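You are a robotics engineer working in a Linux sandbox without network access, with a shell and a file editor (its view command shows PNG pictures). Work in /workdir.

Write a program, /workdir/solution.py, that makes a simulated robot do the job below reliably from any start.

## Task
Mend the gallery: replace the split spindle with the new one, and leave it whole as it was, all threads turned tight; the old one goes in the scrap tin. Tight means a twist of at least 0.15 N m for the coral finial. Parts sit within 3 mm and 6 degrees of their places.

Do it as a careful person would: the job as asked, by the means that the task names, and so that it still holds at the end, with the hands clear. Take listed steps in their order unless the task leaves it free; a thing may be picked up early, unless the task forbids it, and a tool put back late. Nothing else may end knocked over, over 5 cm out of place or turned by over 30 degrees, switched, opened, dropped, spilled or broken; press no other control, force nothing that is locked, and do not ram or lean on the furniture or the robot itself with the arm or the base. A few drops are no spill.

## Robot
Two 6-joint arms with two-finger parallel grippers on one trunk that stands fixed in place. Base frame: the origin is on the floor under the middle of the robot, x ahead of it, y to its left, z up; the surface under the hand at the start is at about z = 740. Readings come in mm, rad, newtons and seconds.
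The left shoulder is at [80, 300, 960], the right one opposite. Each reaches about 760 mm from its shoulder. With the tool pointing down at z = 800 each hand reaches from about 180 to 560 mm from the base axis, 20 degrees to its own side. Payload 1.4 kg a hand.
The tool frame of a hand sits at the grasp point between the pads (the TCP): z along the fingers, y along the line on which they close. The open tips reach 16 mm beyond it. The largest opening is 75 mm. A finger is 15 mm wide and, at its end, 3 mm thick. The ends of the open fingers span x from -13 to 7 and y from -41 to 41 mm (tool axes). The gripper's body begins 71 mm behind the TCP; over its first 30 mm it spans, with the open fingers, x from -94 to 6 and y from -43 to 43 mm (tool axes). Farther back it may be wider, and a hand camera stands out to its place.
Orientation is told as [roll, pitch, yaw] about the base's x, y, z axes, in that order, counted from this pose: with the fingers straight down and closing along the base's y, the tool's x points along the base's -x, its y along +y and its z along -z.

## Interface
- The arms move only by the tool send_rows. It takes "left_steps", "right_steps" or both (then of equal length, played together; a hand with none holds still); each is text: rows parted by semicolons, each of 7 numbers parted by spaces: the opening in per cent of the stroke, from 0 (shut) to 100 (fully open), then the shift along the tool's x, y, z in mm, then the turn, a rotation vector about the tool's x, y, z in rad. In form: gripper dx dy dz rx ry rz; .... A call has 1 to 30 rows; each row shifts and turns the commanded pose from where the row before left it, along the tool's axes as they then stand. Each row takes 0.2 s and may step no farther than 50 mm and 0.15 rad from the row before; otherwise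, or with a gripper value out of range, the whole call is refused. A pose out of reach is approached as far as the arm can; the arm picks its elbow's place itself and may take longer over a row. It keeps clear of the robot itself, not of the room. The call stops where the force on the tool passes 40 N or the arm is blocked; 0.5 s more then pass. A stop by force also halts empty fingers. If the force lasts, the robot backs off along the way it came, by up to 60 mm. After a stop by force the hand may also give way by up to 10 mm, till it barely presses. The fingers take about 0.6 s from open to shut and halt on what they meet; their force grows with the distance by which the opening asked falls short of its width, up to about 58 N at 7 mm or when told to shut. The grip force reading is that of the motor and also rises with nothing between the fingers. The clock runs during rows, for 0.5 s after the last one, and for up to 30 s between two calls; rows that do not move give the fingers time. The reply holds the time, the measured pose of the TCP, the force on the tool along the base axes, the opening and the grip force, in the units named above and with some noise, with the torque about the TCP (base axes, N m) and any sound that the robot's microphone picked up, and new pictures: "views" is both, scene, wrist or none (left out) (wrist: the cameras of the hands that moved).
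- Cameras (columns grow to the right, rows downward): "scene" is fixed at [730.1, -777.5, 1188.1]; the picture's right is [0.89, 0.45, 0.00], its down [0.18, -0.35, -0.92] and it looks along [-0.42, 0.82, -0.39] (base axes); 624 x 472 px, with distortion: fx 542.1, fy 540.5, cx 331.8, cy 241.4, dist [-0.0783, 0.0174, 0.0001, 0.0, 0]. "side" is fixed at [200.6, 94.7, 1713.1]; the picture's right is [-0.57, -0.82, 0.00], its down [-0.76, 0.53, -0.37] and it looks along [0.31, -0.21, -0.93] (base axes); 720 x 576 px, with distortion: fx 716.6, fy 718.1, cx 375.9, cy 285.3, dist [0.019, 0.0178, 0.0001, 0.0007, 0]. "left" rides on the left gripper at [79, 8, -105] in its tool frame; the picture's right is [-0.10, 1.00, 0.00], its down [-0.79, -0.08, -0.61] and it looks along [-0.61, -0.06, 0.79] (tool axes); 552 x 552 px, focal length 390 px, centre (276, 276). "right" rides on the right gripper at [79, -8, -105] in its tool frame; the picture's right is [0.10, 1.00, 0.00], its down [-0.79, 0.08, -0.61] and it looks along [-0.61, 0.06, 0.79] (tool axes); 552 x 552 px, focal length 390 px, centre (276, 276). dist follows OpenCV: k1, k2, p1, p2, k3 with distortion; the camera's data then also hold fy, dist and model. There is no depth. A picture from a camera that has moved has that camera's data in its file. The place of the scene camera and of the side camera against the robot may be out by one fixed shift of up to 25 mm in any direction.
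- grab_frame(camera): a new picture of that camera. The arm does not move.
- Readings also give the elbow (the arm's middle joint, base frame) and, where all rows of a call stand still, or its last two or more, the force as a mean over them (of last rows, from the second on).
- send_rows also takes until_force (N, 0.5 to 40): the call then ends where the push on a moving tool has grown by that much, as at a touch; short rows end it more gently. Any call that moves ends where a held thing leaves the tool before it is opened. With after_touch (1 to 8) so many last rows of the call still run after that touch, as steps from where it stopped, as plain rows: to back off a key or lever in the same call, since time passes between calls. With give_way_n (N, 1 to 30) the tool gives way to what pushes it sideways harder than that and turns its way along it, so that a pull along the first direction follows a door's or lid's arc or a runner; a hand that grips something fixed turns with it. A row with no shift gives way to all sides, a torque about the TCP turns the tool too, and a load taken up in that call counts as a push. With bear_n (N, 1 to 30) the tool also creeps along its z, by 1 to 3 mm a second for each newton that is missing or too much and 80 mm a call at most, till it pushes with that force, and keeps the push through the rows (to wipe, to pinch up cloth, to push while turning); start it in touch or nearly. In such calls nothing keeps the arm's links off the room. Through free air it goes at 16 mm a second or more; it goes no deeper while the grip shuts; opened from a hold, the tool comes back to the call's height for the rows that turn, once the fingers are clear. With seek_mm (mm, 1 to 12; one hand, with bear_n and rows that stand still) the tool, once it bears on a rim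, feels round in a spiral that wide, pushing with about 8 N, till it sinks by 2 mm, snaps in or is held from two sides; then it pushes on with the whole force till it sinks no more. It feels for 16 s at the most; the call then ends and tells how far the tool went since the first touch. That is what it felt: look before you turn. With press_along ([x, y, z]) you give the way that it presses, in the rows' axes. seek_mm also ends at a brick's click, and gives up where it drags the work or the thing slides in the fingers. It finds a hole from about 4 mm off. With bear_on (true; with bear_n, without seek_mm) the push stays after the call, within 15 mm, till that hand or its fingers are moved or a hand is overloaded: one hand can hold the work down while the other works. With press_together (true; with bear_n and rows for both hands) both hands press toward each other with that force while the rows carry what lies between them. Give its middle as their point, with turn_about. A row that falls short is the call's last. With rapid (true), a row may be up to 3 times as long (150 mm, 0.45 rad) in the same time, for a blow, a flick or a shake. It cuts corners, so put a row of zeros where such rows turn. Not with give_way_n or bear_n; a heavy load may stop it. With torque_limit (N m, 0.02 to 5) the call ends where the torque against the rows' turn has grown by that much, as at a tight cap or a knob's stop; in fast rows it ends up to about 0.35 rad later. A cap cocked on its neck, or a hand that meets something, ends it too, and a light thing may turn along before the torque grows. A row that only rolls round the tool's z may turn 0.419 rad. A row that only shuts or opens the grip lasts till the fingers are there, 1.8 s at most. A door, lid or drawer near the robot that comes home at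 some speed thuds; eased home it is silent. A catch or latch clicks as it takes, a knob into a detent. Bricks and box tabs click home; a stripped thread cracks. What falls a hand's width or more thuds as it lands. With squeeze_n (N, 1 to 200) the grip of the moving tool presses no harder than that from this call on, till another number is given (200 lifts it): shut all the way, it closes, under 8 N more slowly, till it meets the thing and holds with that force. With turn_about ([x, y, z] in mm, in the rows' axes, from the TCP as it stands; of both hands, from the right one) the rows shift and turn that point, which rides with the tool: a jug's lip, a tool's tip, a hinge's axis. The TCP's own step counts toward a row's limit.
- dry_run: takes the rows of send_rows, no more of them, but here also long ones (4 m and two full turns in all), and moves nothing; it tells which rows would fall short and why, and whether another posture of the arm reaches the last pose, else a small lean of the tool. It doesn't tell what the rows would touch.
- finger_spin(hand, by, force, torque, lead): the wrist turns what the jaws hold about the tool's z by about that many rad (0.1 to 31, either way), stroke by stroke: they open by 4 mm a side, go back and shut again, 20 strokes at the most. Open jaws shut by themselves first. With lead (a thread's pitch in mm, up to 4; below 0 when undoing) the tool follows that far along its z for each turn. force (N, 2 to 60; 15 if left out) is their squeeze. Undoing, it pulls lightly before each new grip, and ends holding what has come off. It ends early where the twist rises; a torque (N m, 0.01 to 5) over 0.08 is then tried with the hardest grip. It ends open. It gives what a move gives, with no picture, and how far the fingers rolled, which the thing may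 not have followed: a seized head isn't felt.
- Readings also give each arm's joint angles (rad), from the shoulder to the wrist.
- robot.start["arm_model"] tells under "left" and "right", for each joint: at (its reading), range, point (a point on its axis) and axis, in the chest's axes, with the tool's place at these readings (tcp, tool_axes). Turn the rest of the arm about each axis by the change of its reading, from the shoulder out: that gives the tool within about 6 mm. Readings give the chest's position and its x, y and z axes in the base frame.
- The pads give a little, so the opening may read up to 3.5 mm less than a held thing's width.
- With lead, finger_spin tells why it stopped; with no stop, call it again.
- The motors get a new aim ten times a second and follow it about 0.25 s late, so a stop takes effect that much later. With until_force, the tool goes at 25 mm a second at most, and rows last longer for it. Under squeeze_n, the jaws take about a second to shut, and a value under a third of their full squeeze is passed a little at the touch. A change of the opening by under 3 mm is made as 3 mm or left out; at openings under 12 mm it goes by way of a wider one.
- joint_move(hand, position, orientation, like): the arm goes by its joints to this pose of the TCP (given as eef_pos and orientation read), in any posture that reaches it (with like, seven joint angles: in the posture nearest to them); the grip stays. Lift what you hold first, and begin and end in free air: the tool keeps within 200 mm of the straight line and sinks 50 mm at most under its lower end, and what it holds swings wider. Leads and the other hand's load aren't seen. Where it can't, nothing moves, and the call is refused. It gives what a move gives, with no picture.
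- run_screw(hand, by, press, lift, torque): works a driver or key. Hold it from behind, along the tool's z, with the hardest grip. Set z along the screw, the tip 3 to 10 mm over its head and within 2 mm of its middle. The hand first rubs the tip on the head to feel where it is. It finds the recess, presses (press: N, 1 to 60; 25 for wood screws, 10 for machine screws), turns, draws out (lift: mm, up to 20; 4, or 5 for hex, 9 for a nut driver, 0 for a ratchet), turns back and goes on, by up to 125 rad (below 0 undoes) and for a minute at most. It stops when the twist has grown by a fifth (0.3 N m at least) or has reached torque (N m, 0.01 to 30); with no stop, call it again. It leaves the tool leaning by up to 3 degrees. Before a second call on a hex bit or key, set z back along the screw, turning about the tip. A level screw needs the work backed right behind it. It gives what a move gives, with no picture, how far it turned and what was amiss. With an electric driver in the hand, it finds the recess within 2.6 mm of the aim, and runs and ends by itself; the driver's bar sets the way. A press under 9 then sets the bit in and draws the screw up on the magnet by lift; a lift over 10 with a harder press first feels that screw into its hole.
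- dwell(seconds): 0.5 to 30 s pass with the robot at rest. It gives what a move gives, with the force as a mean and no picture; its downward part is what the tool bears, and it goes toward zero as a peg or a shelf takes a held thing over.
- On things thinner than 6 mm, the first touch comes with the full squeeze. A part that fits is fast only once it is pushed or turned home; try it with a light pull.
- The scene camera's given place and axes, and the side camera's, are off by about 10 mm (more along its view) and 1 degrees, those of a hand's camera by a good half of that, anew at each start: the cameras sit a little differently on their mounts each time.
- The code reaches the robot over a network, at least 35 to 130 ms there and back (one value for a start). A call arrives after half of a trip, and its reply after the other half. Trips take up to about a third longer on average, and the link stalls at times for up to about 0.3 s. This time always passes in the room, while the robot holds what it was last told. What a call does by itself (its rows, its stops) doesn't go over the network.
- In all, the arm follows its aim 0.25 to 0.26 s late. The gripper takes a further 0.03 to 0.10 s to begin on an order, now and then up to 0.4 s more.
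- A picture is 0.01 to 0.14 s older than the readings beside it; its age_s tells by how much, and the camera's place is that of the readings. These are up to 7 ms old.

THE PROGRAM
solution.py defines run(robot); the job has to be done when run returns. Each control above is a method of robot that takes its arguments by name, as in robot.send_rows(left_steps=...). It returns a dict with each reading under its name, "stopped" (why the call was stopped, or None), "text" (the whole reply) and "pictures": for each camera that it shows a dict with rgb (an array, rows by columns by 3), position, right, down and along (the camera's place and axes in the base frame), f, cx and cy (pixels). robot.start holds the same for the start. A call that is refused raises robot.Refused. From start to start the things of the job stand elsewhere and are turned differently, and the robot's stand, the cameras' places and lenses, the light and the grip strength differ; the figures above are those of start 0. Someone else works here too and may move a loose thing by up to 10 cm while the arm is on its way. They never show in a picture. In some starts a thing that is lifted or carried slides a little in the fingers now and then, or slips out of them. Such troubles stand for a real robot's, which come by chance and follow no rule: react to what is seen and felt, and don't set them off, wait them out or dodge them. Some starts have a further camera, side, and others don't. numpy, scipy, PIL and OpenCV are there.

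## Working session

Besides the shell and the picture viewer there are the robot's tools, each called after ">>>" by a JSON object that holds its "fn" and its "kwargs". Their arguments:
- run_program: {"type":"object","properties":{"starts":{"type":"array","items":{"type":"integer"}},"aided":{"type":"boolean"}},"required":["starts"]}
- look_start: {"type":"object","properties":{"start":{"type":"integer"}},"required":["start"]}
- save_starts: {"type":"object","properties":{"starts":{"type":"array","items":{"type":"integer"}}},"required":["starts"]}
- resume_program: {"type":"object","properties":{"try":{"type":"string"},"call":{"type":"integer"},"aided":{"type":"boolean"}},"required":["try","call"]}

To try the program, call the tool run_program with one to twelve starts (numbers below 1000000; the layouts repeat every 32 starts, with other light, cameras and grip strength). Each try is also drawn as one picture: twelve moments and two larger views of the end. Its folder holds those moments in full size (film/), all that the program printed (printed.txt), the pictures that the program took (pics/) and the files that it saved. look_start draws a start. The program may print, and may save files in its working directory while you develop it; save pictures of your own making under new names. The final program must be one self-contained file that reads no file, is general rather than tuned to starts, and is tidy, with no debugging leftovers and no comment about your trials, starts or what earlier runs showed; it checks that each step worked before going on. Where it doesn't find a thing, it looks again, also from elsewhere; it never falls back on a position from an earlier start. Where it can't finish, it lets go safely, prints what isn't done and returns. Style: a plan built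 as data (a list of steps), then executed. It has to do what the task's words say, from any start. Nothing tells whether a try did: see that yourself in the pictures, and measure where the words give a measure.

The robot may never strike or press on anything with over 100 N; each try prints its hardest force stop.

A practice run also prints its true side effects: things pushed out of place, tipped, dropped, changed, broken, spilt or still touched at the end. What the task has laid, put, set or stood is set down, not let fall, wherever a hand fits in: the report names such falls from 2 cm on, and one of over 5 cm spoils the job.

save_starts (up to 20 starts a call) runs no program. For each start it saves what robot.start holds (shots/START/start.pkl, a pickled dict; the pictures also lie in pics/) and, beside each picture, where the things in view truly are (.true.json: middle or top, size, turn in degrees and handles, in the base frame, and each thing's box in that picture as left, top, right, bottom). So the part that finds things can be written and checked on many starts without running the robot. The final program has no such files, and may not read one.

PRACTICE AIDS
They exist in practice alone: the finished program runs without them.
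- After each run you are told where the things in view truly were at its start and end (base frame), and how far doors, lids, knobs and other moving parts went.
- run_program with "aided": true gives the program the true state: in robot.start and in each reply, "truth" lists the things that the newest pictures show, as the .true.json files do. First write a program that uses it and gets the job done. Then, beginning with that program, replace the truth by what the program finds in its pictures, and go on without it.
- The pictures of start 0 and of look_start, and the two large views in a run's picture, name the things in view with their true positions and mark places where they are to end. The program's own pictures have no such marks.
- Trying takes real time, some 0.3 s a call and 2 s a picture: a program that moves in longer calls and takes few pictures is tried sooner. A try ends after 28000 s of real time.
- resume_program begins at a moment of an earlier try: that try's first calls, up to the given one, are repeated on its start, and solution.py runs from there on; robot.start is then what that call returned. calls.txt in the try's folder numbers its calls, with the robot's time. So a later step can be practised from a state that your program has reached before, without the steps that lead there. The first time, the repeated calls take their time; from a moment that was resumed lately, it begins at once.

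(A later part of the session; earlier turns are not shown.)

```bash
cd /workdir; cat src/d_arm.py
```

```text
# ---------------------------------------------------------------- the arms

class Part:
    """A loose thing: its home, the berths where it may wait, and where it was last known to be."""

    def __init__(self, name, kind, home):
        self.name, self.kind, self.home, self.pose = name, kind, home, home
        self.shapes = [(kind.solid, SAME), *kind.holes]
        self.held = self.lost = self.astray = False
        self.berths = []

    @property
    def seated(self):
        return self.pose is self.home and not self.held and self.kind is not TIN

    @property
    def berthed(self):
        return not (self.held or self.astray) and any(norm(self.pose[:3, 3] - berth) < 12 for berth in self.berths)

    def over_home(self, pose):
        return norm((pose - self.home)[:2, 3]) < 8 and not lying(pose)

    def threaded(self, pose):
        """Whether it may sit on a stud or in a socket."""
        return self.over_home(pose) or not lying(pose) and (pose[2, 3] > POST_TOP - 10 or not self.kind.stands_alone)


class Scene:
    def __init__(self):
        self.parts, self.arms, self.touches = {}, [], 0

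    def add(self, name, kind, home):
        self.parts[name] = Part(name, kind, home)

    def shapes(self, wanted):
        return [shape for part in self.parts.values() if not part.held and wanted(part)
                for shape in moved(part.pose, TIN_SHELL if part.kind is TIN else part.shapes)]

    def everything(self, but=None):
        return GALLERY + BOARD + FITTINGS + self.shapes(lambda part: part is not but)

    def ground(self, xs, ys, but=None):
        """The points of the level surfaces on which things come to rest, at these places."""
        sky = np.array([0, 0, 20000])
        rays = unit(np.c_[xs, ys, np.zeros_like(xs)] - sky)
        level = self.shapes(lambda part: not (part is but or part.seated or part.lost or part.kind.round))
        depth, _ = cast(moved(shift(*-sky), GALLERY[:1] + BOARD + SURROUNDS[:1] + level), rays)
        return sky + rays * np.minimum(depth, 20012)[:, None]

    def levelled(self, part, pose):
        """The nearest pose in which a part lies flat on the ground."""
        up = pose[:3, :3] @ (np.sign(pose[2, :3]) * np.eye(3)[abs(pose[2, :3]).argmax()])
        turned = twist(np.r_[0, 0, 0, unit(np.cross(up, (0, 0, 1))) * np.arccos(min(up[2], 1))]) @ pose
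        turned[:3, 3] = 0
        line = part.kind.middle + np.outer(range(-150, 151, 5) if part.kind.long else [0], (1, 0, 0))
        xs, ys, _ = carry(pose, line).T
        heights = self.ground(xs, ys, part)[:, 2]
        height = min(heights[:len(xs) // 2 + 1].max(), heights[len(xs) // 2:].max())
        return shift(xs.mean(), ys.mean(), height) @ part.kind.resting(turned)

    def settled(self, part, seen):
        """The pose of a part as it was seen, but set in its home or flat on the ground if it nearly is so."""
        kind = part.kind
        if kind.either_way_up and lean(seen) > 90:
            seen = seen @ kind.about_middle(turn(x=180))
        marks = [(x, 0, 0) for x in POSTS] if kind.long else [(0, 0, 0), kind.middle]
        if abs(carry(seen - part.home, marks)).max() < 2:
            return part.home
        level = self.levelled(part, seen)
        flat = level[2, :3] @ seen[2, :3] > 0.98 and (kind.long or abs(seen[2, 2]) > 0.9)
        return level if flat and abs(carry(seen - level, marks)).max() < 3 else seen

    def roomiest(self, part, poses):
        """Those of these poses of a part that have the most room round them."""
        others = self.shapes(lambda other: other is not part and not other.seated)
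        room = clearance(others, poses, part_balls(part, SAME), 22)
        return poses[room > room.max() - 1]

    def free_berths(self, part):
        return self.roomiest(part, shift(*np.transpose(part.berths)))


class Chain:
    """An arm's six joints as the robot describes them."""
    MOVING = [0, 1, 3, 4, 5, 6]

    def __init__(self, start, side):
        model, chest = start['arm_model'][side], np.array(start['chest position'])
        self.rest, self.limits, points, axes = (
            np.array(model[key])[self.MOVING] for key in ('at', 'range', 'point', 'axis'))
        self.points, self.axes = points + chest, unit(axes)
        self.screws = np.zeros((6, 4, 4))
        self.screws[:, :3, :3] = np.cross(np.eye(3), self.axes[:, None])
        self.screws[:, :3, 3] = np.cross(self.points, self.axes)
        self.tool = twist(np.r_[model['tcp'] + chest,
                                Rotation.from_matrix(np.transpose(model['tool_axes'])).as_rotvec()])
        upper_arm, forearm = unit(np.diff(points[1:4], axis=0))
        self.limits[2, 0] = self.rest[2] - np.arccos(upper_arm @ forearm) + 0.2

    def links(self, joints):
        angles = (joints - self.rest)[..., None, None]
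        turns = SAME + np.sin(angles) * self.screws + (1 - np.cos(angles)) * (self.screws @ self.screws)
        links = [turns[..., 0, :, :]]
        for index in range(1, 6):
            links.append(links[-1] @ turns[..., index, :, :])
        return np.stack(links, -3)

    def forward(self, joints):
        return self.links(joints)[..., -1, :, :] @ self.tool

    def inverse(self, goals, near=None):
        """The joints for these poses, and by how much they miss them."""
        joints = np.zeros(goals.shape[:-2] + (6,)) + (self.rest if near is None else near)
        if near is None:
            away = goals[..., :2, 3] - self.points[0, :2]
            joints[..., 0], joints[..., 5] = np.arctan2(away[..., 1], away[..., 0]), 0
        for _ in range(30):
            links = self.links(joints)
            pose = links[..., -1, :, :] @ self.tool
            miss = np.concatenate([(goals - pose)[..., :3, 3], 200 * untwist(goals @ inv(pose))[..., 3:]], -1)
            if abs(miss).max() < 0.02:
                break
            axes = (links[..., :3, :3] @ self.axes[..., None])[..., 0]
            points = (links[..., :3, :3] @ self.points[..., None])[..., 0] + links[..., :3, 3]
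            slope = np.concatenate([np.cross(axes, pose[..., None, :3, 3] - points), 200 * axes], -1)
            step = np.linalg.solve(slope @ np.swapaxes(slope, -1, -2) + 25 * np.eye(6),
                                   slope @ miss[..., None])[..., 0]
            step /= np.maximum(1, abs(step).max(-1, keepdims=True) / 0.4)
            joints = np.clip(joints + step, *self.limits.T)
        return joints, norm(miss, axis=-1)


# How far the true arm may differ from its readings: the pose of its base, the zeros of its joints,
# their play, which changes as the arm moves, and the pose of the fingers on the wrist. Last comes
# the drift of the board in the gallery's frame, since the gallery stands loose on it.
BASE, ZEROS, PLAY, WRIST, DRIFT = (slice(first, first + 6) for first in range(0, 30, 6))
DOUBT = np.r_[25, 25, 6, np.radians([0.7, 0.7, 7]), np.radians([0.5, 0.6, 0.6, 4, 3, 3]),
              np.radians([0.1, 0.1, 0.15, 0.25, 0.25, 0.2]), 1, 1, 1, np.radians([0.6, 0.6, 0.6]),
              0.8, 0.8, 0.01, np.radians([0.002, 0.002, 0.3])]
FRICTION_LAG = np.radians([0.22, 0.4, 0.35, 0.3, 0.3, 0.28])
TAKE_UP = np.radians([0.4, 0, 0, 0, 0.5, 0.5])
WRIST_POINT = (-44, 0, -190)
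ROW_GRAIN = np.repeat([0.1, 0.001], 3)    # rows are played no finer than this
EASE = (6, 4)    # speeds are averaged over so many rows, lest the springy joints be set swinging


class Arm:
    def __init__(self, robot, side, scene):
        self.robot, self.side, self.scene = robot, side, scene
        self.chain = Chain(robot.start, side)
        self.assume(SAME)
        self.opening, self.at_work = STROKE, False
        self.part = self.hold = self.span = None
        self.take_readings(robot.start)
        self.start_afresh(self.joints)
        self.looked_from, self.touches_seen = self.joints, 0
        self.mount = self.find_fingers(robot.start['pictures'][side])

    # ------------------------------------------------------------ readings and true poses

    def read(self, name):
        return np.array(self.reply[f'{self.side}_{name}'])

    def take_readings(self, reply):
        self.reply = reply
        turned = Rotation.from_euler('xyz', self.read('orientation')).as_rotvec()
        self.joints, _ = self.chain.inverse(twist(np.r_[self.read('eef_pos'), turned]) @ DOWN,
                                            self.read('joint angles')[Chain.MOVING])

    def assume(self, base):
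        """Forget what has been learnt, and begin with this guess of the robot's pose."""
        self.base, self.errors, self.cov = base, 0 * DOUBT, np.diag(DOUBT ** 2)

    def start_afresh(self, joints):
        """Drop the gathered rows, and go on from the joints that the arm is now told."""
        self.aim, self.told = joints, self.chain.forward(joints)
        self.lead, self.rows = np.zeros(6), []

    def stand(self, errors):
        """The robot's frame in that of the gallery."""
        return twist(errors[..., DRIFT]) @ twist(errors[..., BASE]) @ self.base

    def pose_at(self, joints, errors=None):
        errors = self.errors if errors is None else errors
        read = self.chain.forward(joints + errors[..., ZEROS] + errors[..., PLAY])
        return self.stand(errors) @ read @ twist(errors[..., WRIST])

    @property
    def pose(self):
        return self.pose_at(self.joints)

    @property
    def eye(self):
        """The gallery's frame in that of the camera."""
        return self.mount @ inv(self.pose)

    @property
    def load(self):
        """The pose of the held part."""
        return self.pose @ self.hold

    @property
    def shoulder(self):
        return carry(self.base, self.chain.points[0])

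    @property
    def foot(self):
        """The height of the held part's foot; of a long part, at the higher of its holes."""
        return carry(self.load, [(x, 0, 0) for x in ([0] if self.part.kind.round else POSTS)])[:, 2].max()

    def still_holds(self):
        return abs(self.read('opening') - self.span) < 2.5 and self.read('gripper_force') > 4

    def take_up(self, part, pose, grip):
        """Note that the fingers have shut on a part in a pose, and have centred it between them."""
        self.hold = twist(untwist(inv(self.pose) @ pose @ grip) * (1, 0, 1, 0, 1, 0)) @ inv(grip)
        self.part, self.span, part.held = part, self.read('opening'), True

    def put_down(self, pose):
        self.part.pose, self.part.held, self.part.astray, self.part = pose, False, False, None

    def joints_for(self, poses, near=None):
        """The joints for these true poses, and how far they stay from their limits (below 0: no way)."""
        true, miss = self.chain.inverse(inv(self.stand(self.errors)) @ poses @ inv(twist(self.errors[WRIST])), near)
        joints = true - self.errors[ZEROS] - self.errors[PLAY]
        low, high = self.chain.limits.T
        margin = np.minimum(np.minimum(true, joints) - low, high - np.maximum(true, joints))
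        margin[..., 2] = 0.6 * (margin[..., 2] - 0.2)    # a nearly straight arm is unsteady
        return joints, np.where(miss < 0.5, margin.min(-1), -1)

    # ------------------------------------------------------------ looking

    def find_fingers(self, picture):
        """The tool frame as the hand's camera truly sees it."""
        view = View(picture)
        mount = self.read_mount = inv(view.place) @ self.chain.forward(self.joints)
        for breadth in (1.0, 0.3):
            fit = view.fit(moved(mount, finger_shapes(self.read('opening'), 2)), SAME,
                           spread((4, 4, 10), 0.6 * breadth), [(PALM, mount @ shift(z=2))], 1.2, breadth)
            mount = fit.pose @ mount
        return mount

    def picture(self):
        """A picture of the hand's camera, taken with the arm at rest."""
        for _ in range(3):
            view = View(self.robot.grab_frame(camera=self.side)['pictures'][self.side])
            before, now = self.chain.forward(self.joints), view.place @ self.read_mount
            if norm((now - before)[:3, 3]) < 2:
                break
            log('  moving', norm((now - before)[:3, 3]))
            self.take_readings(self.robot.dwell(seconds=0.5))
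        return view

    def hand(self):
        return moved(self.pose, finger_shapes(self.read('opening')) + [(PALM, SAME)])

    def trunk(self):
        return moved(self.stand(self.errors), TRUNK)

    def in_the_way(self):
        """The robot's trunk, the hands and what they hold, in the camera's frame."""
        shapes = self.trunk()
        for arm in self.scene.arms:
            if arm is self or arm.part:
                shapes += arm.hand() + (moved(arm.load, arm.part.shapes) if arm.part else [])
        return moved(self.eye, shapes)

    def learn(self, marks, others, relevant, breadth):
        """Fit landmarks to the newest picture, and correct those errors that are relevant to them."""
        back = inv(self.pose_at(self.joints, relevant * self.errors))
        nudged = self.pose_at(self.joints, relevant * (self.errors + 1e-4 * np.eye(len(DOUBT))))
        slope = -untwist(back @ nudged).T / 1e-4
        expected = slope @ self.cov @ slope.T + spread(0.25, 0.08)
        others = moved(self.eye, others) + self.in_the_way()
        fit = self.view.fit(moved(back, marks), self.mount, 4 * expected, others, breadth=0.7 * breadth)
        if not fit.sure:
            return fit
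        weight = fit.weight / 3 + 1e-4 * inv(expected)
        measured = np.linalg.solve(3 * weight, (fit.weight + inv(4 * expected)) @ fit.offset)
        gain = self.cov @ slope.T @ inv(expected + inv(weight))
        self.errors = self.errors + gain @ measured
        self.cov = self.cov - gain @ slope @ self.cov
        return fit

    def take_bearings(self, view, breadth):
        """Fit the gallery and the board to a first picture, coarse to fine; tell whether both agree with it."""
        self.view, self.looked_from, doubt = view, self.joints, self.cov
        gallery = GALLERY + self.scene.shapes(lambda part: True)
        fit = self.learn(gallery, BOARD + FITTINGS, 1, breadth)
        for narrower in (0.6, 0.3):
            self.cov = doubt
            fit = self.learn(gallery + BOARD, FITTINGS, 1, narrower * breadth)
        return fit.sure and fit.share > 0.7

    def look(self):
        """Take a picture and learn from it where the hand truly is."""
        self.view = self.picture()
        keep, on_board = np.ones((2, len(DOUBT)))
        keep[PLAY], on_board[DRIFT] = 0.9 * np.exp(-abs(self.joints - self.looked_from).sum()), 0
        growth = 1 - keep ** 2
        growth[DRIFT] = min(0.03 + 0.4 * (self.scene.touches - self.touches_seen), 4)
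        self.errors, self.looked_from, self.touches_seen = self.errors * keep, self.joints, self.scene.touches
        self.cov = self.cov * np.outer(keep, keep)

        gallery = GALLERY + self.scene.shapes(lambda part: part.seated and not part.lost)
        rest = FITTINGS + self.scene.shapes(lambda part: not part.seated or part.lost)
        for _ in range(2):
            self.cov = self.cov + np.diag(growth * DOUBT ** 2)
            fits = self.learn(gallery, BOARD + rest, 1, 1.0), self.learn(BOARD, gallery + rest, on_board, 1.0)
            if next((fit.sure for fit in fits if fit.sure or fit.count > 100), True):
                break
            growth[PLAY] = growth[DRIFT] = 16

    def sight(self, part, pose, cov, about=None):
        """Look for a part near a pose in the newest picture: the fit, with its pose in the gallery."""
        about = inv(pose) @ shift(*carry(pose, part.kind.middle)) if about is None else about
        own = [solid for solid, _ in part.shapes] if part.held else []
        others = moved(self.eye, self.scene.everything(but=part))
        others += [shape for shape in self.in_the_way() if shape[0] not in own]
        fit = self.view.fit(moved(inv(about), part.shapes), self.eye @ pose @ about, cov, others, 1.5)
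        fit.pose, fit.cov = inv(self.eye) @ fit.pose @ inv(about), inv(inv(cov) + fit.weight / 20)
        return fit

    def sightings(self, part):
        """Fits of a part wherever the newest picture suggests that it rests."""
        known, view, kind = moved(self.eye, self.scene.everything(but=part)), self.view, part.kind
        view.discount(known, self.in_the_way())
        places = np.vstack([self.scene.ground(*np.mgrid[-520:521:5, -290:131:5].reshape(2, -1)),
                            [(x, y, max(part.home[2, 3], 114)) for x in range(-160, 161, 5) for y in range(-15, 16, 5)]])
        seen = carry(self.eye, places + (0, 0, 10))
        shown = view.shows(seen) & (norm(seen, axis=1) < 520)
        shown[shown] = cast(known + self.in_the_way(), unit(seen[shown]))[0] > norm(seen[shown], axis=1) - 30
        if kind.long:
            shown = abs(places[:, 0]) < 125
        places, fits = shift(*places[shown].T), []
        cov = spread((8, 4, 4), (10, 2.5, 1.5)) if kind.long else spread((4, 4, 0.5 + kind.solid.high[2] / 22), 8)

        def scan(some, stances):
            return np.array([view.scan(part.shapes, self.eye @ some @ stance) for stance in stances])

        for stances in kind.stances if len(places) else []:
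            scores = scan(places, stances).max(0)
            for _ in range(24 // len(kind.leans)):
                near = (abs(places - places[scores.argmax()])[:, :3, 3] < (30 if kind.long else 12, 12, 12)).all(1)
                stance, place = divmod(scan(places[near], stances).argmax(), near.sum())
                fits.append(self.sight(part, places[near][place] @ stances[stance], cov))
                scores[near] = -1
        return fits

    def look_at_load(self, witness=None):
        """Measure in the newest picture, of this hand or another, how the held part sits in the fingers."""
        about = inv(self.hold) @ shift(*PAD) @ turn(y=-36)
        cov = spread((2.5, 0.2, 2.5), (0.15, 2, 0.15)) if witness else spread((3, 0.5, 3), (0.5, 6, 0.5))
        fit = (witness or self).sight(self.part, self.load, cov, about)
        if fit.share > SEEN:
            change = fit.offset * (1 if witness else self.part.kind.plain_to_see)
            self.hold = self.hold @ about @ twist(change) @ inv(about)
        return fit.share > SEEN

    # ------------------------------------------------------------ moving: rows gather until go()

    def pause(self, rows=1):
        self.rows += [(self.aim + self.lead, self.opening)] * rows
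        return self

    def grip(self, opening):
        self.opening = opening
        self.scene.touches += 1
        return self.pause()

    def follow(self, path, pace=36.0, swing=0.12, ease=()):
        """Along a path of joints, at most so many mm and rad a row, leading the friction."""
        path = np.vstack([self.aim, path])
        steps = inv(self.chain.forward(path[:-1])) @ self.chain.forward(path[1:])
        marks = np.array([(0, 0, 0), WRIST_POINT])
        times = np.r_[0, np.cumsum(np.maximum(norm(carry(steps, marks) - marks, axis=2).max(1) / pace,
                                              norm(untwist(steps)[:, 3:], axis=1) / swing) + 1e-6)]
        speeds = np.ones(int(np.ceil(times[-1] * 0.98)))
        for rows in ease:
            speeds = np.convolve(speeds, np.ones(rows))
        ticks = np.cumsum(speeds) / speeds.sum() * times[-1]
        for joints in np.transpose([np.interp(ticks, times, joint) for joint in path.T]):
            self.lead = np.clip(self.lead + 2 * (joints - self.aim), -FRICTION_LAG, FRICTION_LAG)
            self.aim = joints
            self.pause()
        return self

    def glide(self, *poses, **speed):
        """Through the poses in straight lines."""
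        path = [self.aim]
        for here, there in zip((self.pose_at(self.aim), *poses), poses):
            line = here @ twist(np.linspace(0, 1, 7)[1:, None] * untwist(inv(here) @ there))
            path += list(self.joints_for(line, path[-1])[0])
        return self.follow(path, **speed)

    def descend(self, pose, height=9, up=(0, 0, 1)):
        """Come down on a pose so that every joint ends on a known side of its friction."""
        first, second = shift(*np.outer(up, (height, height - 5))) @ pose
        self.follow([self.joints_for(first, self.aim)[0] + TAKE_UP], pace=15, ease=[4])
        return self.glide(second, pose, pace=5, ease=[5])

    def stir(self, pose, size):
        """Circle round a pose in rounds that widen to a size and narrow again."""
        for angle in np.linspace(0, 6 * np.pi, 25) if size else []:
            radius = size * min(1, 1.6 * np.sin(angle / 6))
            self.glide(shift(radius * np.cos(angle), radius * np.sin(angle)) @ pose)
        return self.pause()

    def rise(self, height, pace=10):
        return self.glide(shift(z=height) @ self.pose, pace=pace, ease=[4])

    def go(self, **options):
        """Send the gathered rows."""
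        rows, self.rows = self.rows, []
        for first in range(0, len(rows), 30):
            lines = []
            for joints, opening in rows[first:first + 30]:
                goal = self.chain.forward(joints)
                step = ROW_GRAIN * np.round(untwist(inv(self.told) @ goal) / ROW_GRAIN)
                self.told = self.told @ twist(step)
                lines.append(' '.join(f'{number:.3f}' for number in (opening * 100 / STROKE, *step)))
            self.take_readings(self.robot.send_rows(**{f'{self.side}_steps': ';'.join(lines)}, **options))
            if self.reply['stopped'] or 'out of reach' in self.reply['text']:
                self.start_afresh(self.joints)
                if self.reply['stopped'] or norm((self.told - goal)[:3, 3]) > 8:
                    raise Trouble(self.reply['stopped'] or f'the {self.side} arm fell short')

    def bulk(self):
        """A solid round the whole arm and its hand."""
        joints = [carry(link, point) for link, point in zip(self.chain.links(self.joints), self.chain.points)]
        points = np.vstack([carry(self.stand(self.errors), joints), carry(self.pose, HAND_BALLS[:, :3])])
        return Hull((points[:, None] + 80 * np.r_[np.eye(3), -np.eye(3)]).reshape(-1, 3), 'none')

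    def obstacles(self, but=None):
        shapes = self.scene.everything(but) + SURROUNDS + self.trunk()
        for arm in self.scene.arms:
            if arm is not self and arm.part:
                shapes += [(arm.bulk(), SAME)] + moved(arm.load, arm.part.shapes)
        return shapes

    def routes(self, goal):
        """Many paths of joints to a goal: short ones first, and those that keep a load low and in front."""
        line = np.linspace(self.aim, goal, 9)
        detours = shift(0, *grid((0, -45, -90, 60), (0, 20, 45, 80, 130, 200)))[:, None]
        raised = np.random.default_rng(0).normal((0, -1, 0, 0.6, 0, 0), (0.2, 0.5, 0.5, 0.5, 0.1, 0.3), (24, 1, 6))
        lines = np.vstack([self.joints_for(detours @ self.pose_at(line), line)[0],
                           line + np.linspace(0.05, 0.7, 24)[:, None, None] * raised])
        lines = lines.clip(*(self.chain.limits + [0.1, -0.1]).T)
        ways = np.array([[self.aim, *line[[first, last]], goal] for line in lines
                         for first, last in ((4, 4), (1, 7), (0, 8), (0, 0), (8, 8), (2, 2), (6, 6))])
        lengths = norm(np.diff(ways, axis=1), axis=2)
        if self.part:
            _, y, z = carry(self.pose_at((ways[:, 1:] + ways[:, :-1]) / 2), PAD).T
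            lengths *= (1 + z / 40 + np.maximum(y + 40, 0) / 15).T
        for way in ways[lengths.sum(1).argsort()]:
            yield np.vstack([np.linspace(a, b, int(abs(b - a).max() / 0.03) + 2) for a, b in zip(way, way[1:])])

    def route(self, goal):
        """The first path to these joints that keeps clear, or else the least tight; None if all are blocked."""
        balls = np.vstack([HAND_BALLS, finger_balls(self.read('opening'))]
                          + ([part_balls(self.part, self.hold)] if self.part else []))
        obstacles, ends = self.obstacles(), self.pose_at(np.array([self.aim, goal]))
        room, least, best = clearance(obstacles, ends, balls), 12, None
        for path in self.routes(goal):
            poses = self.pose_at(path)
            from_ends = norm(poses[:, None, :3, 3] - ends[:, :3, 3], axis=2)
            lack = (np.minimum(18, (room - 1 + from_ends / 6).min(1)) - clearance(obstacles, poses, balls)).max()
            if lack <= 0:
                return path
            if lack < least:
                least, best = lack, path
        return best

    def travel(self, pose=None, joints=None):
        """Go to a pose through free air."""
        path = self.route(self.joints_for(pose)[0] if joints is None else joints)
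        if path is None:
            raise Trouble(f'the {self.side} arm found no free way')
        self.follow(path, pace=24 if self.part else 36, ease=EASE).go()


def part_balls(part, hold):
    """Balls that fill a held part, in the tool frame."""
    solid = part.kind.solid
    radius = np.median(solid.high - solid.low) / 2
    half = np.maximum((solid.high - solid.low) / 2 - radius, 0)
    line = (solid.low + solid.high) / 2 + np.linspace(-half, half, int(2 * half.max() / radius) + 2)
    return np.c_[carry(hold, line), np.full(len(line), radius)]
```

```bash
cd /workdir; cat src/b_things.py; cat dev/wrap.py; cat dev/full.py; cat dev/drops2.py
```

```text
# ---------------------------------------------------------------- the things of the job

BOARD_HEIGHT = 752
BASE_TOP, POST_TOP, STUD_TOP = 40, 100, 140
POSTS, SOCKETS = (-140, 140), (-90, -45, 0, 45, 90)
RACK_HOLES = [(220, -20), (265, -20), (310, -20), (355, -20), (220, 40), (265, 40), (310, 40)]

POST = Lathe([(11, 0), (11, 12), (7, 16), (10.4, 30), (7, 44), (11, 48), (11, 60)], 'teal')
STUD = Lathe([(3, POST_TOP), (3, STUD_TOP - 1.5), (1.7, STUD_TOP)], 'steel')
TURNING = [(3, 0), (4, 1.5), (4, 10), (7.5, 10), (7.5, 16), (5.2, 19), (8, 34), (8, 46),
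           (5.2, 60.7), (7.5, 63.8), (7.5, 70), (4, 70), (4, 78.5), (3, 80)]


def hole(radius):
    return Lathe([(radius, -0.05), (radius, 0.05)], 'dark')


def holes(radius, xs, zs):
    return [(hole(radius), shift(x, 0, z)) for x in xs for z in zs]


@dataclass(eq=False)
class Kind:
    solid: object
    grip_height: float = 0.0    # of the pads over the part's foot; 0: pinched with the very tips
    entry: float = STUD_TOP     # the height at which the foot meets the stud or the socket
    holes: tuple = ()
    leans: tuple = (0,)         # at which it can come to rest
    girdles: tuple = ()         # the heights at which it can be gripped from all sides
    releases: tuple = ((0, 15, 30, 42), (90, 70, 110))    # leans from which it settles upright; on its side
    either_way_up: bool = False

    @property
    def round(self):
        return isinstance(self.solid, Lathe)

    @property
    def long(self):
        return self.solid.high[0] > 100

    @property
    def width(self):
        return 2 * self.solid.high[1]

    @property
    def middle(self):
        return (self.solid.low + self.solid.high) / 2

    @property
    def stands_alone(self):
        return 0 in self.releases[0]

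    def tipped(self, angle):
        return turn(x=angle) if self.long else turn(y=angle)

    def about_middle(self, turned):
        return shift(*self.middle) @ turned @ shift(*-self.middle)

    def span(self, grip):
        """Its width between the fingers."""
        return np.ptp(self.solid.corners @ grip[:3, 1])

    def resting(self, turned):
        """The pose in which it rests over the origin when it is turned so."""
        return shift(z=-carry(turned, self.solid.corners - self.middle)[:, 2].min()) @ turned @ shift(*-self.middle)

    @property
    def stances(self):
        """The ways to rest on a level surface: for each lean, a list of poses."""
        return [[self.resting(turn(z=heading) @ self.tipped(angle))
                 for heading in (range(-36, 37, 3) if self.long else range(0, 360, 12 if angle % 180 else 360))]
                for angle in self.leans]

    @property
    def plain_to_see(self):
        """Which of its shifts and turns in the fingers their own camera can tell (z: the line of sight)."""
        if not self.round:
            return 0, 1, 0, 1, 0, 1
        return 1 if self.grip_height else (1, 1, 0, 0, 0.3, 0)

    @property
    def headroom(self):
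        """How far the open fingers rise to be clear of the part."""
        return self.solid.high[2] - self.grip_height + 22


FINIAL = Kind(Lathe([(8, 0), (8, 2.5), (6.5, 6), (7.9, 13.4), (12.4, 17), (12.4, 26), (4, 34)], 'coral'), 21.5,
              holes=holes(3, [0], [0]), leans=(0, 80, 137, 180), girdles=(21.5,),
              releases=((0, 9), (80, 60, 95)))
COLLAR = Kind(Lathe([(11.7, 0), (11.7, 4.1), (7.8, 7)], 'brass'),
              holes=holes(3.3, [0], (0, 7)), leans=(0, 90, 180), girdles=(2,),
              releases=((0, 20, 40, 55, 65), (85,)))
CAP = Kind(Hull([(x * (159.8 - inset), y * (13.9 - inset), z) for x in (1, -1) for y in (1, -1)
                 for inset, z in ((1.4, 0), (0, 1.4), (0, 7.5), (1.4, 8.9))], 'oak', 5), 7.0,
           holes=holes(3.3, POSTS, (0, 8.9)), leans=(0, -20, 20, 90), releases=((0, 15, 30, 45, 60, 120, 135),),
           either_way_up=True)
RAIL = Kind(box((-156, 156), (-11, 11), (0, 14), 'teal', 5), 13.5,
            holes=holes(3.3, POSTS, (0, 14)) + holes(4.25, SOCKETS, [0]), leans=(0, -30, 90, 60, 180, 150, 270, 240))
SPINDLE, SPLIT_SPINDLE = (Kind(Lathe(TURNING, paint), 42.0, BASE_TOP, leans=(0, 40, 90), girdles=(42, 13, 67),
                               releases=((90,),), either_way_up=True) for paint in ('cream', 'brown'))
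TIN = Kind(Hull([(x * (65 - inset), y * (49 + inset), z) for x in (1, -1) for y in (1, -1)
                 for inset in (0, 6) for z in (0, 24)], 'steel'))
TIN_FLOOR = 4
TIN_SHELL = ([(box((-65, 65), (-55, 55), (0, TIN_FLOOR), 'steel'), SAME)]
             + [(box((-1, 1), (-55, 55), (0, 24), 'steel'), shift(x)) for x in (-64, 64)]
             + [(box((-65, 65), (-1, 1), (0, 24), 'steel'), shift(0, y)) for y in (-54, 54)])

GALLERY = ([(box((-160, 160), (-95, 25), (20, BASE_TOP), 'teal'), SAME)]
           + [(POST, shift(x, 0, BASE_TOP)) for x in POSTS])
BOARD = ([(box((-429.6, 429.6), (-234.5, 104.4), (-12, -0.2), 'wood'), SAME),
          (box((200, 375), (-40, 60), (0, 14), 'wood'), SAME)]
         + [(box((-5, 5), (-221, -125), (0, 8), 'wood'), shift(x)) for x in (-100, 100)]
         + [(hole(4.25), shift(x, y, 14)) for x, y in RACK_HOLES])
FITTINGS = ([(box((-148.5, 148.5), (-86, 16), (0, 20), 'oak'), SAME)]
            + [(STUD, shift(x)) for x in POSTS]
            + [(box((-7, 7), (-7, 7), (0, 12), 'wood'), shift(x, y))
               for x in (230, 300) for y in (-105, -175)])
SURROUNDS = [(box((-900, 900), (-300, 600), (-200, -12), 'none'), SAME),
             (Hull([(x, y, z) for x in (-300, 300) for y, z in ((120, -12), (180, 270), (400, -12))],
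                   'none'), SAME)]

# The robot's slab, pole and shoulders, in its own frame.
TRUNK = ([(box((-150, 174), (-440, 440), (780, 859), 'none'), SAME)]
         + [(Lathe([(38, 850), (38, 1300)], 'none'), shift(x, y)) for x, y in ((0, 0), (80, 300), (80, -300))])

# The hand, in the tool frame. A finger's sections are (z, x of its far edge, thickness).
FINGER = [(15.8, -4.2, 2.8), (9.5, -10.8, 3.1), (-9.35, -25, 6.9), (-35, -40, 17), (-70, -60, 31)]
FINGER_EDGE = 6.5
FINGER_PIECES = {
    side: [Hull([(x, side * y, z) for z, far, thick in sections
                 for x, y in ((FINGER_EDGE, 0), (FINGER_EDGE, thick), (far, 0), (far, 2))], 'hand')
           for sections in (FINGER[:3], FINGER[2:4], FINGER[3:])] for side in (1, -1)}
PALM = box((-94, 10), (-70, 70), (-130, -50), 'hand')
PAD, FINGERTIP, FINGER_CORNER = (-1, 0, 6), (1, 0, 12.5), (FINGER_EDGE, 0, FINGER[0][0])
STROKE = 75


def finger_shapes(opening, pieces=3):
    return [(piece, shift(y=side * opening / 2))
            for side in (1, -1) for piece in FINGER_PIECES[side][:pieces]]


def finger_balls(opening):
    depth, far, thick = np.array(FINGER[::-1]).T
    return np.array([(x, side * (opening / 2 + y), z, 0)
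                     for z in (15.8, 9.5, 0, -9, -22, -35, -50) for side in (1, -1)
                     for x in np.linspace(FINGER_EDGE, np.interp(z, depth, far), 2 if z > 5 else 3)
                     for y in (0, np.interp(z, depth, thick))])


HAND_BALLS = np.array([(x, y, -63, 15) for x in (-4, -30, -56, -82) for y in (-48, -24, 0, 24, 48)]
                      + [(-44, 0, -100, 38), (-44, 0, -166, 75)]
                      + [(15, 0, -108, 14), (45, 0, -108, 16), (84, 0, -111, 26)], float)


"""dev harness: logs, overlays, checkpoints"""
import sys,os,pickle,time,glob,types,traceback
import numpy as np,cv2
np.set_printoptions(precision=2,suppress=True,linewidth=220)
def load():
    m=types.ModuleType('mend');sys.modules['mend']=m
    for f in sorted(glob.glob('/workdir/src/*.py')): exec(compile(open(f).read(),f,'exec'),m.__dict__)
    return m
m=load()
LOG=None;S=types.SimpleNamespace(calls=0,pic=0,t=0,truth=None,real=time.time())
def log(*a):
    if LOG: print(f'[{S.calls} {S.t:.0f}s {time.time()-S.real:.0f}r]',*a,file=LOG,flush=True)
m.log=log
def six(M): return m.untwist(M)*[1,1,1,57.3,57.3,57.3]
LAST={}
def changes(tr):
    if not hasattr(S,'G'):
        import json,re
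        n=int(re.search(r'start(\d+)',os.getcwd()).group(1))%32
        c=[t for f in glob.glob(f'/workdir/shots/{n}/pics/*.true.json') for t in json.load(open(f))['things'] if t['name']=='oak capping strip'][0]
        S.G=m.inv(m.shift(*c['centre'][:2],752)@m.turn(z=c['yaw']));S.yaw=c['yaw']
    for t in tr:
        if 'centre' not in t or 'tilt' not in t or not any(k in t['name'] for k in('spindle','rail','strip','collar','finial','dresser','tin','board')): continue
        v=np.r_[m.carry(S.G,t['centre']),t['tilt'],t.get('yaw',0)*('finial' in t['name'])/3];L=LAST.setdefault(t['name'],[])
        if 'finial' in t['name'] or 'collar' in t['name'] or t['name']=='spindle': L=LAST.setdefault((t['name'],round(v[0]/45),round(v[1]/45)),[])
        if not any(abs(v-w).max()<1.1 for w in L[-1:]):
            L.append(v)
            if S.t>30: log('  TRUE',t['name'],v[:3].round(0),'tilt',t['tilt'],'yaw',t.get('yaw',0)-S.yaw)
class Robot:
    def __init__(s,r): s.r=r;s.start=r.start;s.Refused=r.Refused
    def __getattr__(s,n):
        if n.startswith('__'): raise AttributeError(n)
        def f(**k):
            r=getattr(s.r,n)(**k);S.calls+=1;S.t=r.get('time',S.t)
            if 'truth' in r and r.get('pictures'): S.truth=r['truth'];changes(r['truth'])
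            ex=[l for l in r['text'].split('\n') if not l.startswith(('head pan','left_','right_','time','chest','taken','left joints','right joints'))and l.strip()]
            if r['stopped'] or ex: log('   !!',n,r['stopped'],ex)
            return r
        return f
def patch():
    V=m.View;init,fit=V.__init__,V.fit
    def i(s,p):
        init(s,p);S.pic+=1;s.id=S.pic;s.k=0;cv2.imwrite(f'v{s.id:03d}.png',s.rgb[:,:,::-1])
    def f(s,shapes,frame,cov,others,pitch=3,breadth=1.):
        r=fit(s,shapes,frame,cov,others,pitch,breadth)
        P=s.outline(shapes,r.pose,others,pitch)[0]
        with open('fits.pkl','ab') as o: pickle.dump((s.id,s.k,s.pixels(m.carry(r.pose,P)).astype(np.float32)),o)
        s.k+=1
        log(f'  fit v{s.id}',shapes[0][0].paint,len(shapes),f'share {r.share:.2f} n {r.count}','off',None if r.offset is None else r.offset*[1,1,1,57.3,57.3,57.3])
        return r
    V.__init__,V.fit=i,f
    send=m.Arm.go
    def sd(s,**k):
        j=s.rows;r=send(s,**k);who='<'.join(x.name for x in traceback.extract_stack()[-2:-4:-1])
        A=s.pose_at(s.aim)
        log(s.side[0],who,len(j),'pad',m.carry(s.pose,m.PAD),'err',(s.pose-A)[:3,3],'F',s.read('contact_force'),s.read('ft_torque'),'op',s.read('opening'),s.read('gripper_force'),k or '')
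        return r
    m.Arm.go=sd
def checkpoint(job,i):
    keep=[(a.robot,getattr(a,'view',None),a.reply) for a in job.arms]
    for a in job.arms: a.robot=None;a.view=None;a.reply={k:v for k,v in a.reply.items() if k!='pictures'}
    pickle.dump((i,job),open(f'ck{S.calls}.pkl','wb'))
    for a,k in zip(job.arms,keep): a.robot,a.view,a.reply=k
def begin(robot,resume=None):
    global LOG
    LOG=open('log.txt','w');patch();robot=Robot(robot)
    if resume:
        i,job=pickle.load(open(resume,'rb'));S.calls=int(resume.split('ck')[-1][:-4])
        for a in job.arms: a.robot=robot;a.rows=[]
    else: i,job=0,m.Job(robot)
    return i,job
def steps(job,i=0,stop=None):
    for k in range(i,len(m.PLAN) if stop is None else stop):
        a,*d=m.PLAN[k];checkpoint(job,k);log('=====',k,a,d,f'real {time.time()-S.real:.0f}');
        if not m.attempt(job.arms[0].robot,job,a,*d):
            log('GIVE UP');print('GAVE UP at',k)
            for st in m.WAY_OUT: m.attempt(job.arms[0].robot,job,*st)
            break
    checkpoint(job,stop)
    log('===== end',f'real {time.time()-S.real:.0f} cpu {time.process_time():.0f}')
def truth(*names):
    for t in S.truth or []:
        if any(n in t['name'] for n in names): log('  TRUE',t['name'],t.get('centre'),t.get('yaw'),t.get('tilt'),t.get('foot_top_z'))
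def guard(main):
    def run(robot):
        try: main(robot)
        except Exception as e: log(traceback.format_exc());print('EXC',repr(e))
    return run
def snapshot(job,file,**extra):
    keep=[(a.robot,getattr(a,'view',None),a.reply) for a in job.arms]
    for a in job.arms: a.view_id=getattr(getattr(a,'view',None),'id',None);a.robot=None;a.view=None;a.reply={k:v for k,v in a.reply.items() if k!='pictures'}
    pickle.dump((job,extra),open(file,'wb'))
    for a,k in zip(job.arms,keep): a.robot,a.view,a.reply=k
def arm_drop(job,frac):
    """open the fingers at this share of the next loaded travel"""
    S.drop=frac
    if getattr(S,'droppatch',0): return
    S.droppatch=1;go=m.Arm.go
    def g(s,**k):
        if S.drop is not None and s.part and any(x.name=='travel' for x in traceback.extract_stack()):
            n=int(S.drop*len(s.rows));S.drop=None;op=s.opening;N=len(s.rows)
            s.rows=s.rows[:n]+[(j,s.span+7) for j,o in s.rows[n:n+2]]
            log('  DROP',s.part.name,'row',n,'of',N,'at',(s.pose_at(s.rows[-1][0])@s.hold)[:3,3])
            go(s,**k);s.start_afresh(s.chain.inverse(s.told,s.joints)[0]);s.pause(2).grip(op);go(s)
            raise m.Trouble('induced drop')
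        return go(s,**k)
    m.Arm.go=g
TNAME={'finial':'coral finial','collar':'brass collar','cap':'oak capping strip','rail':'gallery rail','split spindle':'split spindle','new spindle':'spindle'}
def true_of(job,part):
    """the truth entry that no other part accounts for"""
    tn=[v for k,v in TNAME.items() if k in part.name][0]
    others=[m.carry(p.pose,p.kind.middle) for p in job.parts.values() if p is not part and p.kind is part.kind]
    c=[t for t in S.truth or [] if t['name']==tn and all(m.norm(m.carry(S.G,t['centre'])-o)>9 for o in others)]
    return c and dict(centre=m.carry(S.G,c[0]['centre']),tilt=c[0].get('tilt'),yaw=c[0].get('yaw',0)-S.yaw,z=np.array(c[0]['foot_top_z'])-752,raw=c[0])
import sys
sys.path.insert(0,'/workdir/dev')
from wrap import *
@guard
def run(robot):
    i,job=begin(robot)
    steps(job,i)
import sys,re
sys.path.insert(0,'/workdir/dev')
from wrap import *
@guard
def run(robot):
    i,job=begin(robot);robot=job.arms[0].robot
    n=int(re.search(r'start(\d+)',os.getcwd()).group(1));rng=np.random.default_rng(2000+n)
    steps(job,0,3)
    chosen={int(rng.choice([3,5])),int(rng.choice([4,6])),int(rng.choice([7,8])),10,11}
    for k in range(3,12):
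        S.drop=None
        if k in chosen:
            if k in(4,6) and rng.random()<.6:
                log('===== flip');keep=m.COLLAR.releases;m.COLLAR.releases=((125,110,140),)
                try: job.turn_up(job.parts[m.PLAN[k][1]])
                except m.Trouble as e: log('TROUBLE flip',e);job.recover()
                m.COLLAR.releases=keep
            else: arm_drop(job,rng.uniform(.15,.7))
        a,*d=m.PLAN[k];checkpoint(job,k);log('=====',k,a,d[:1])
        if not m.attempt(robot,job,a,*d):
            log('GIVE UP');print('GAVE UP at',k)
            for st in m.WAY_OUT: m.attempt(robot,job,*st)
            if k in (7,8) and job.parts[d[0]].pose[2,3]>80: break
    log('===== end')
```

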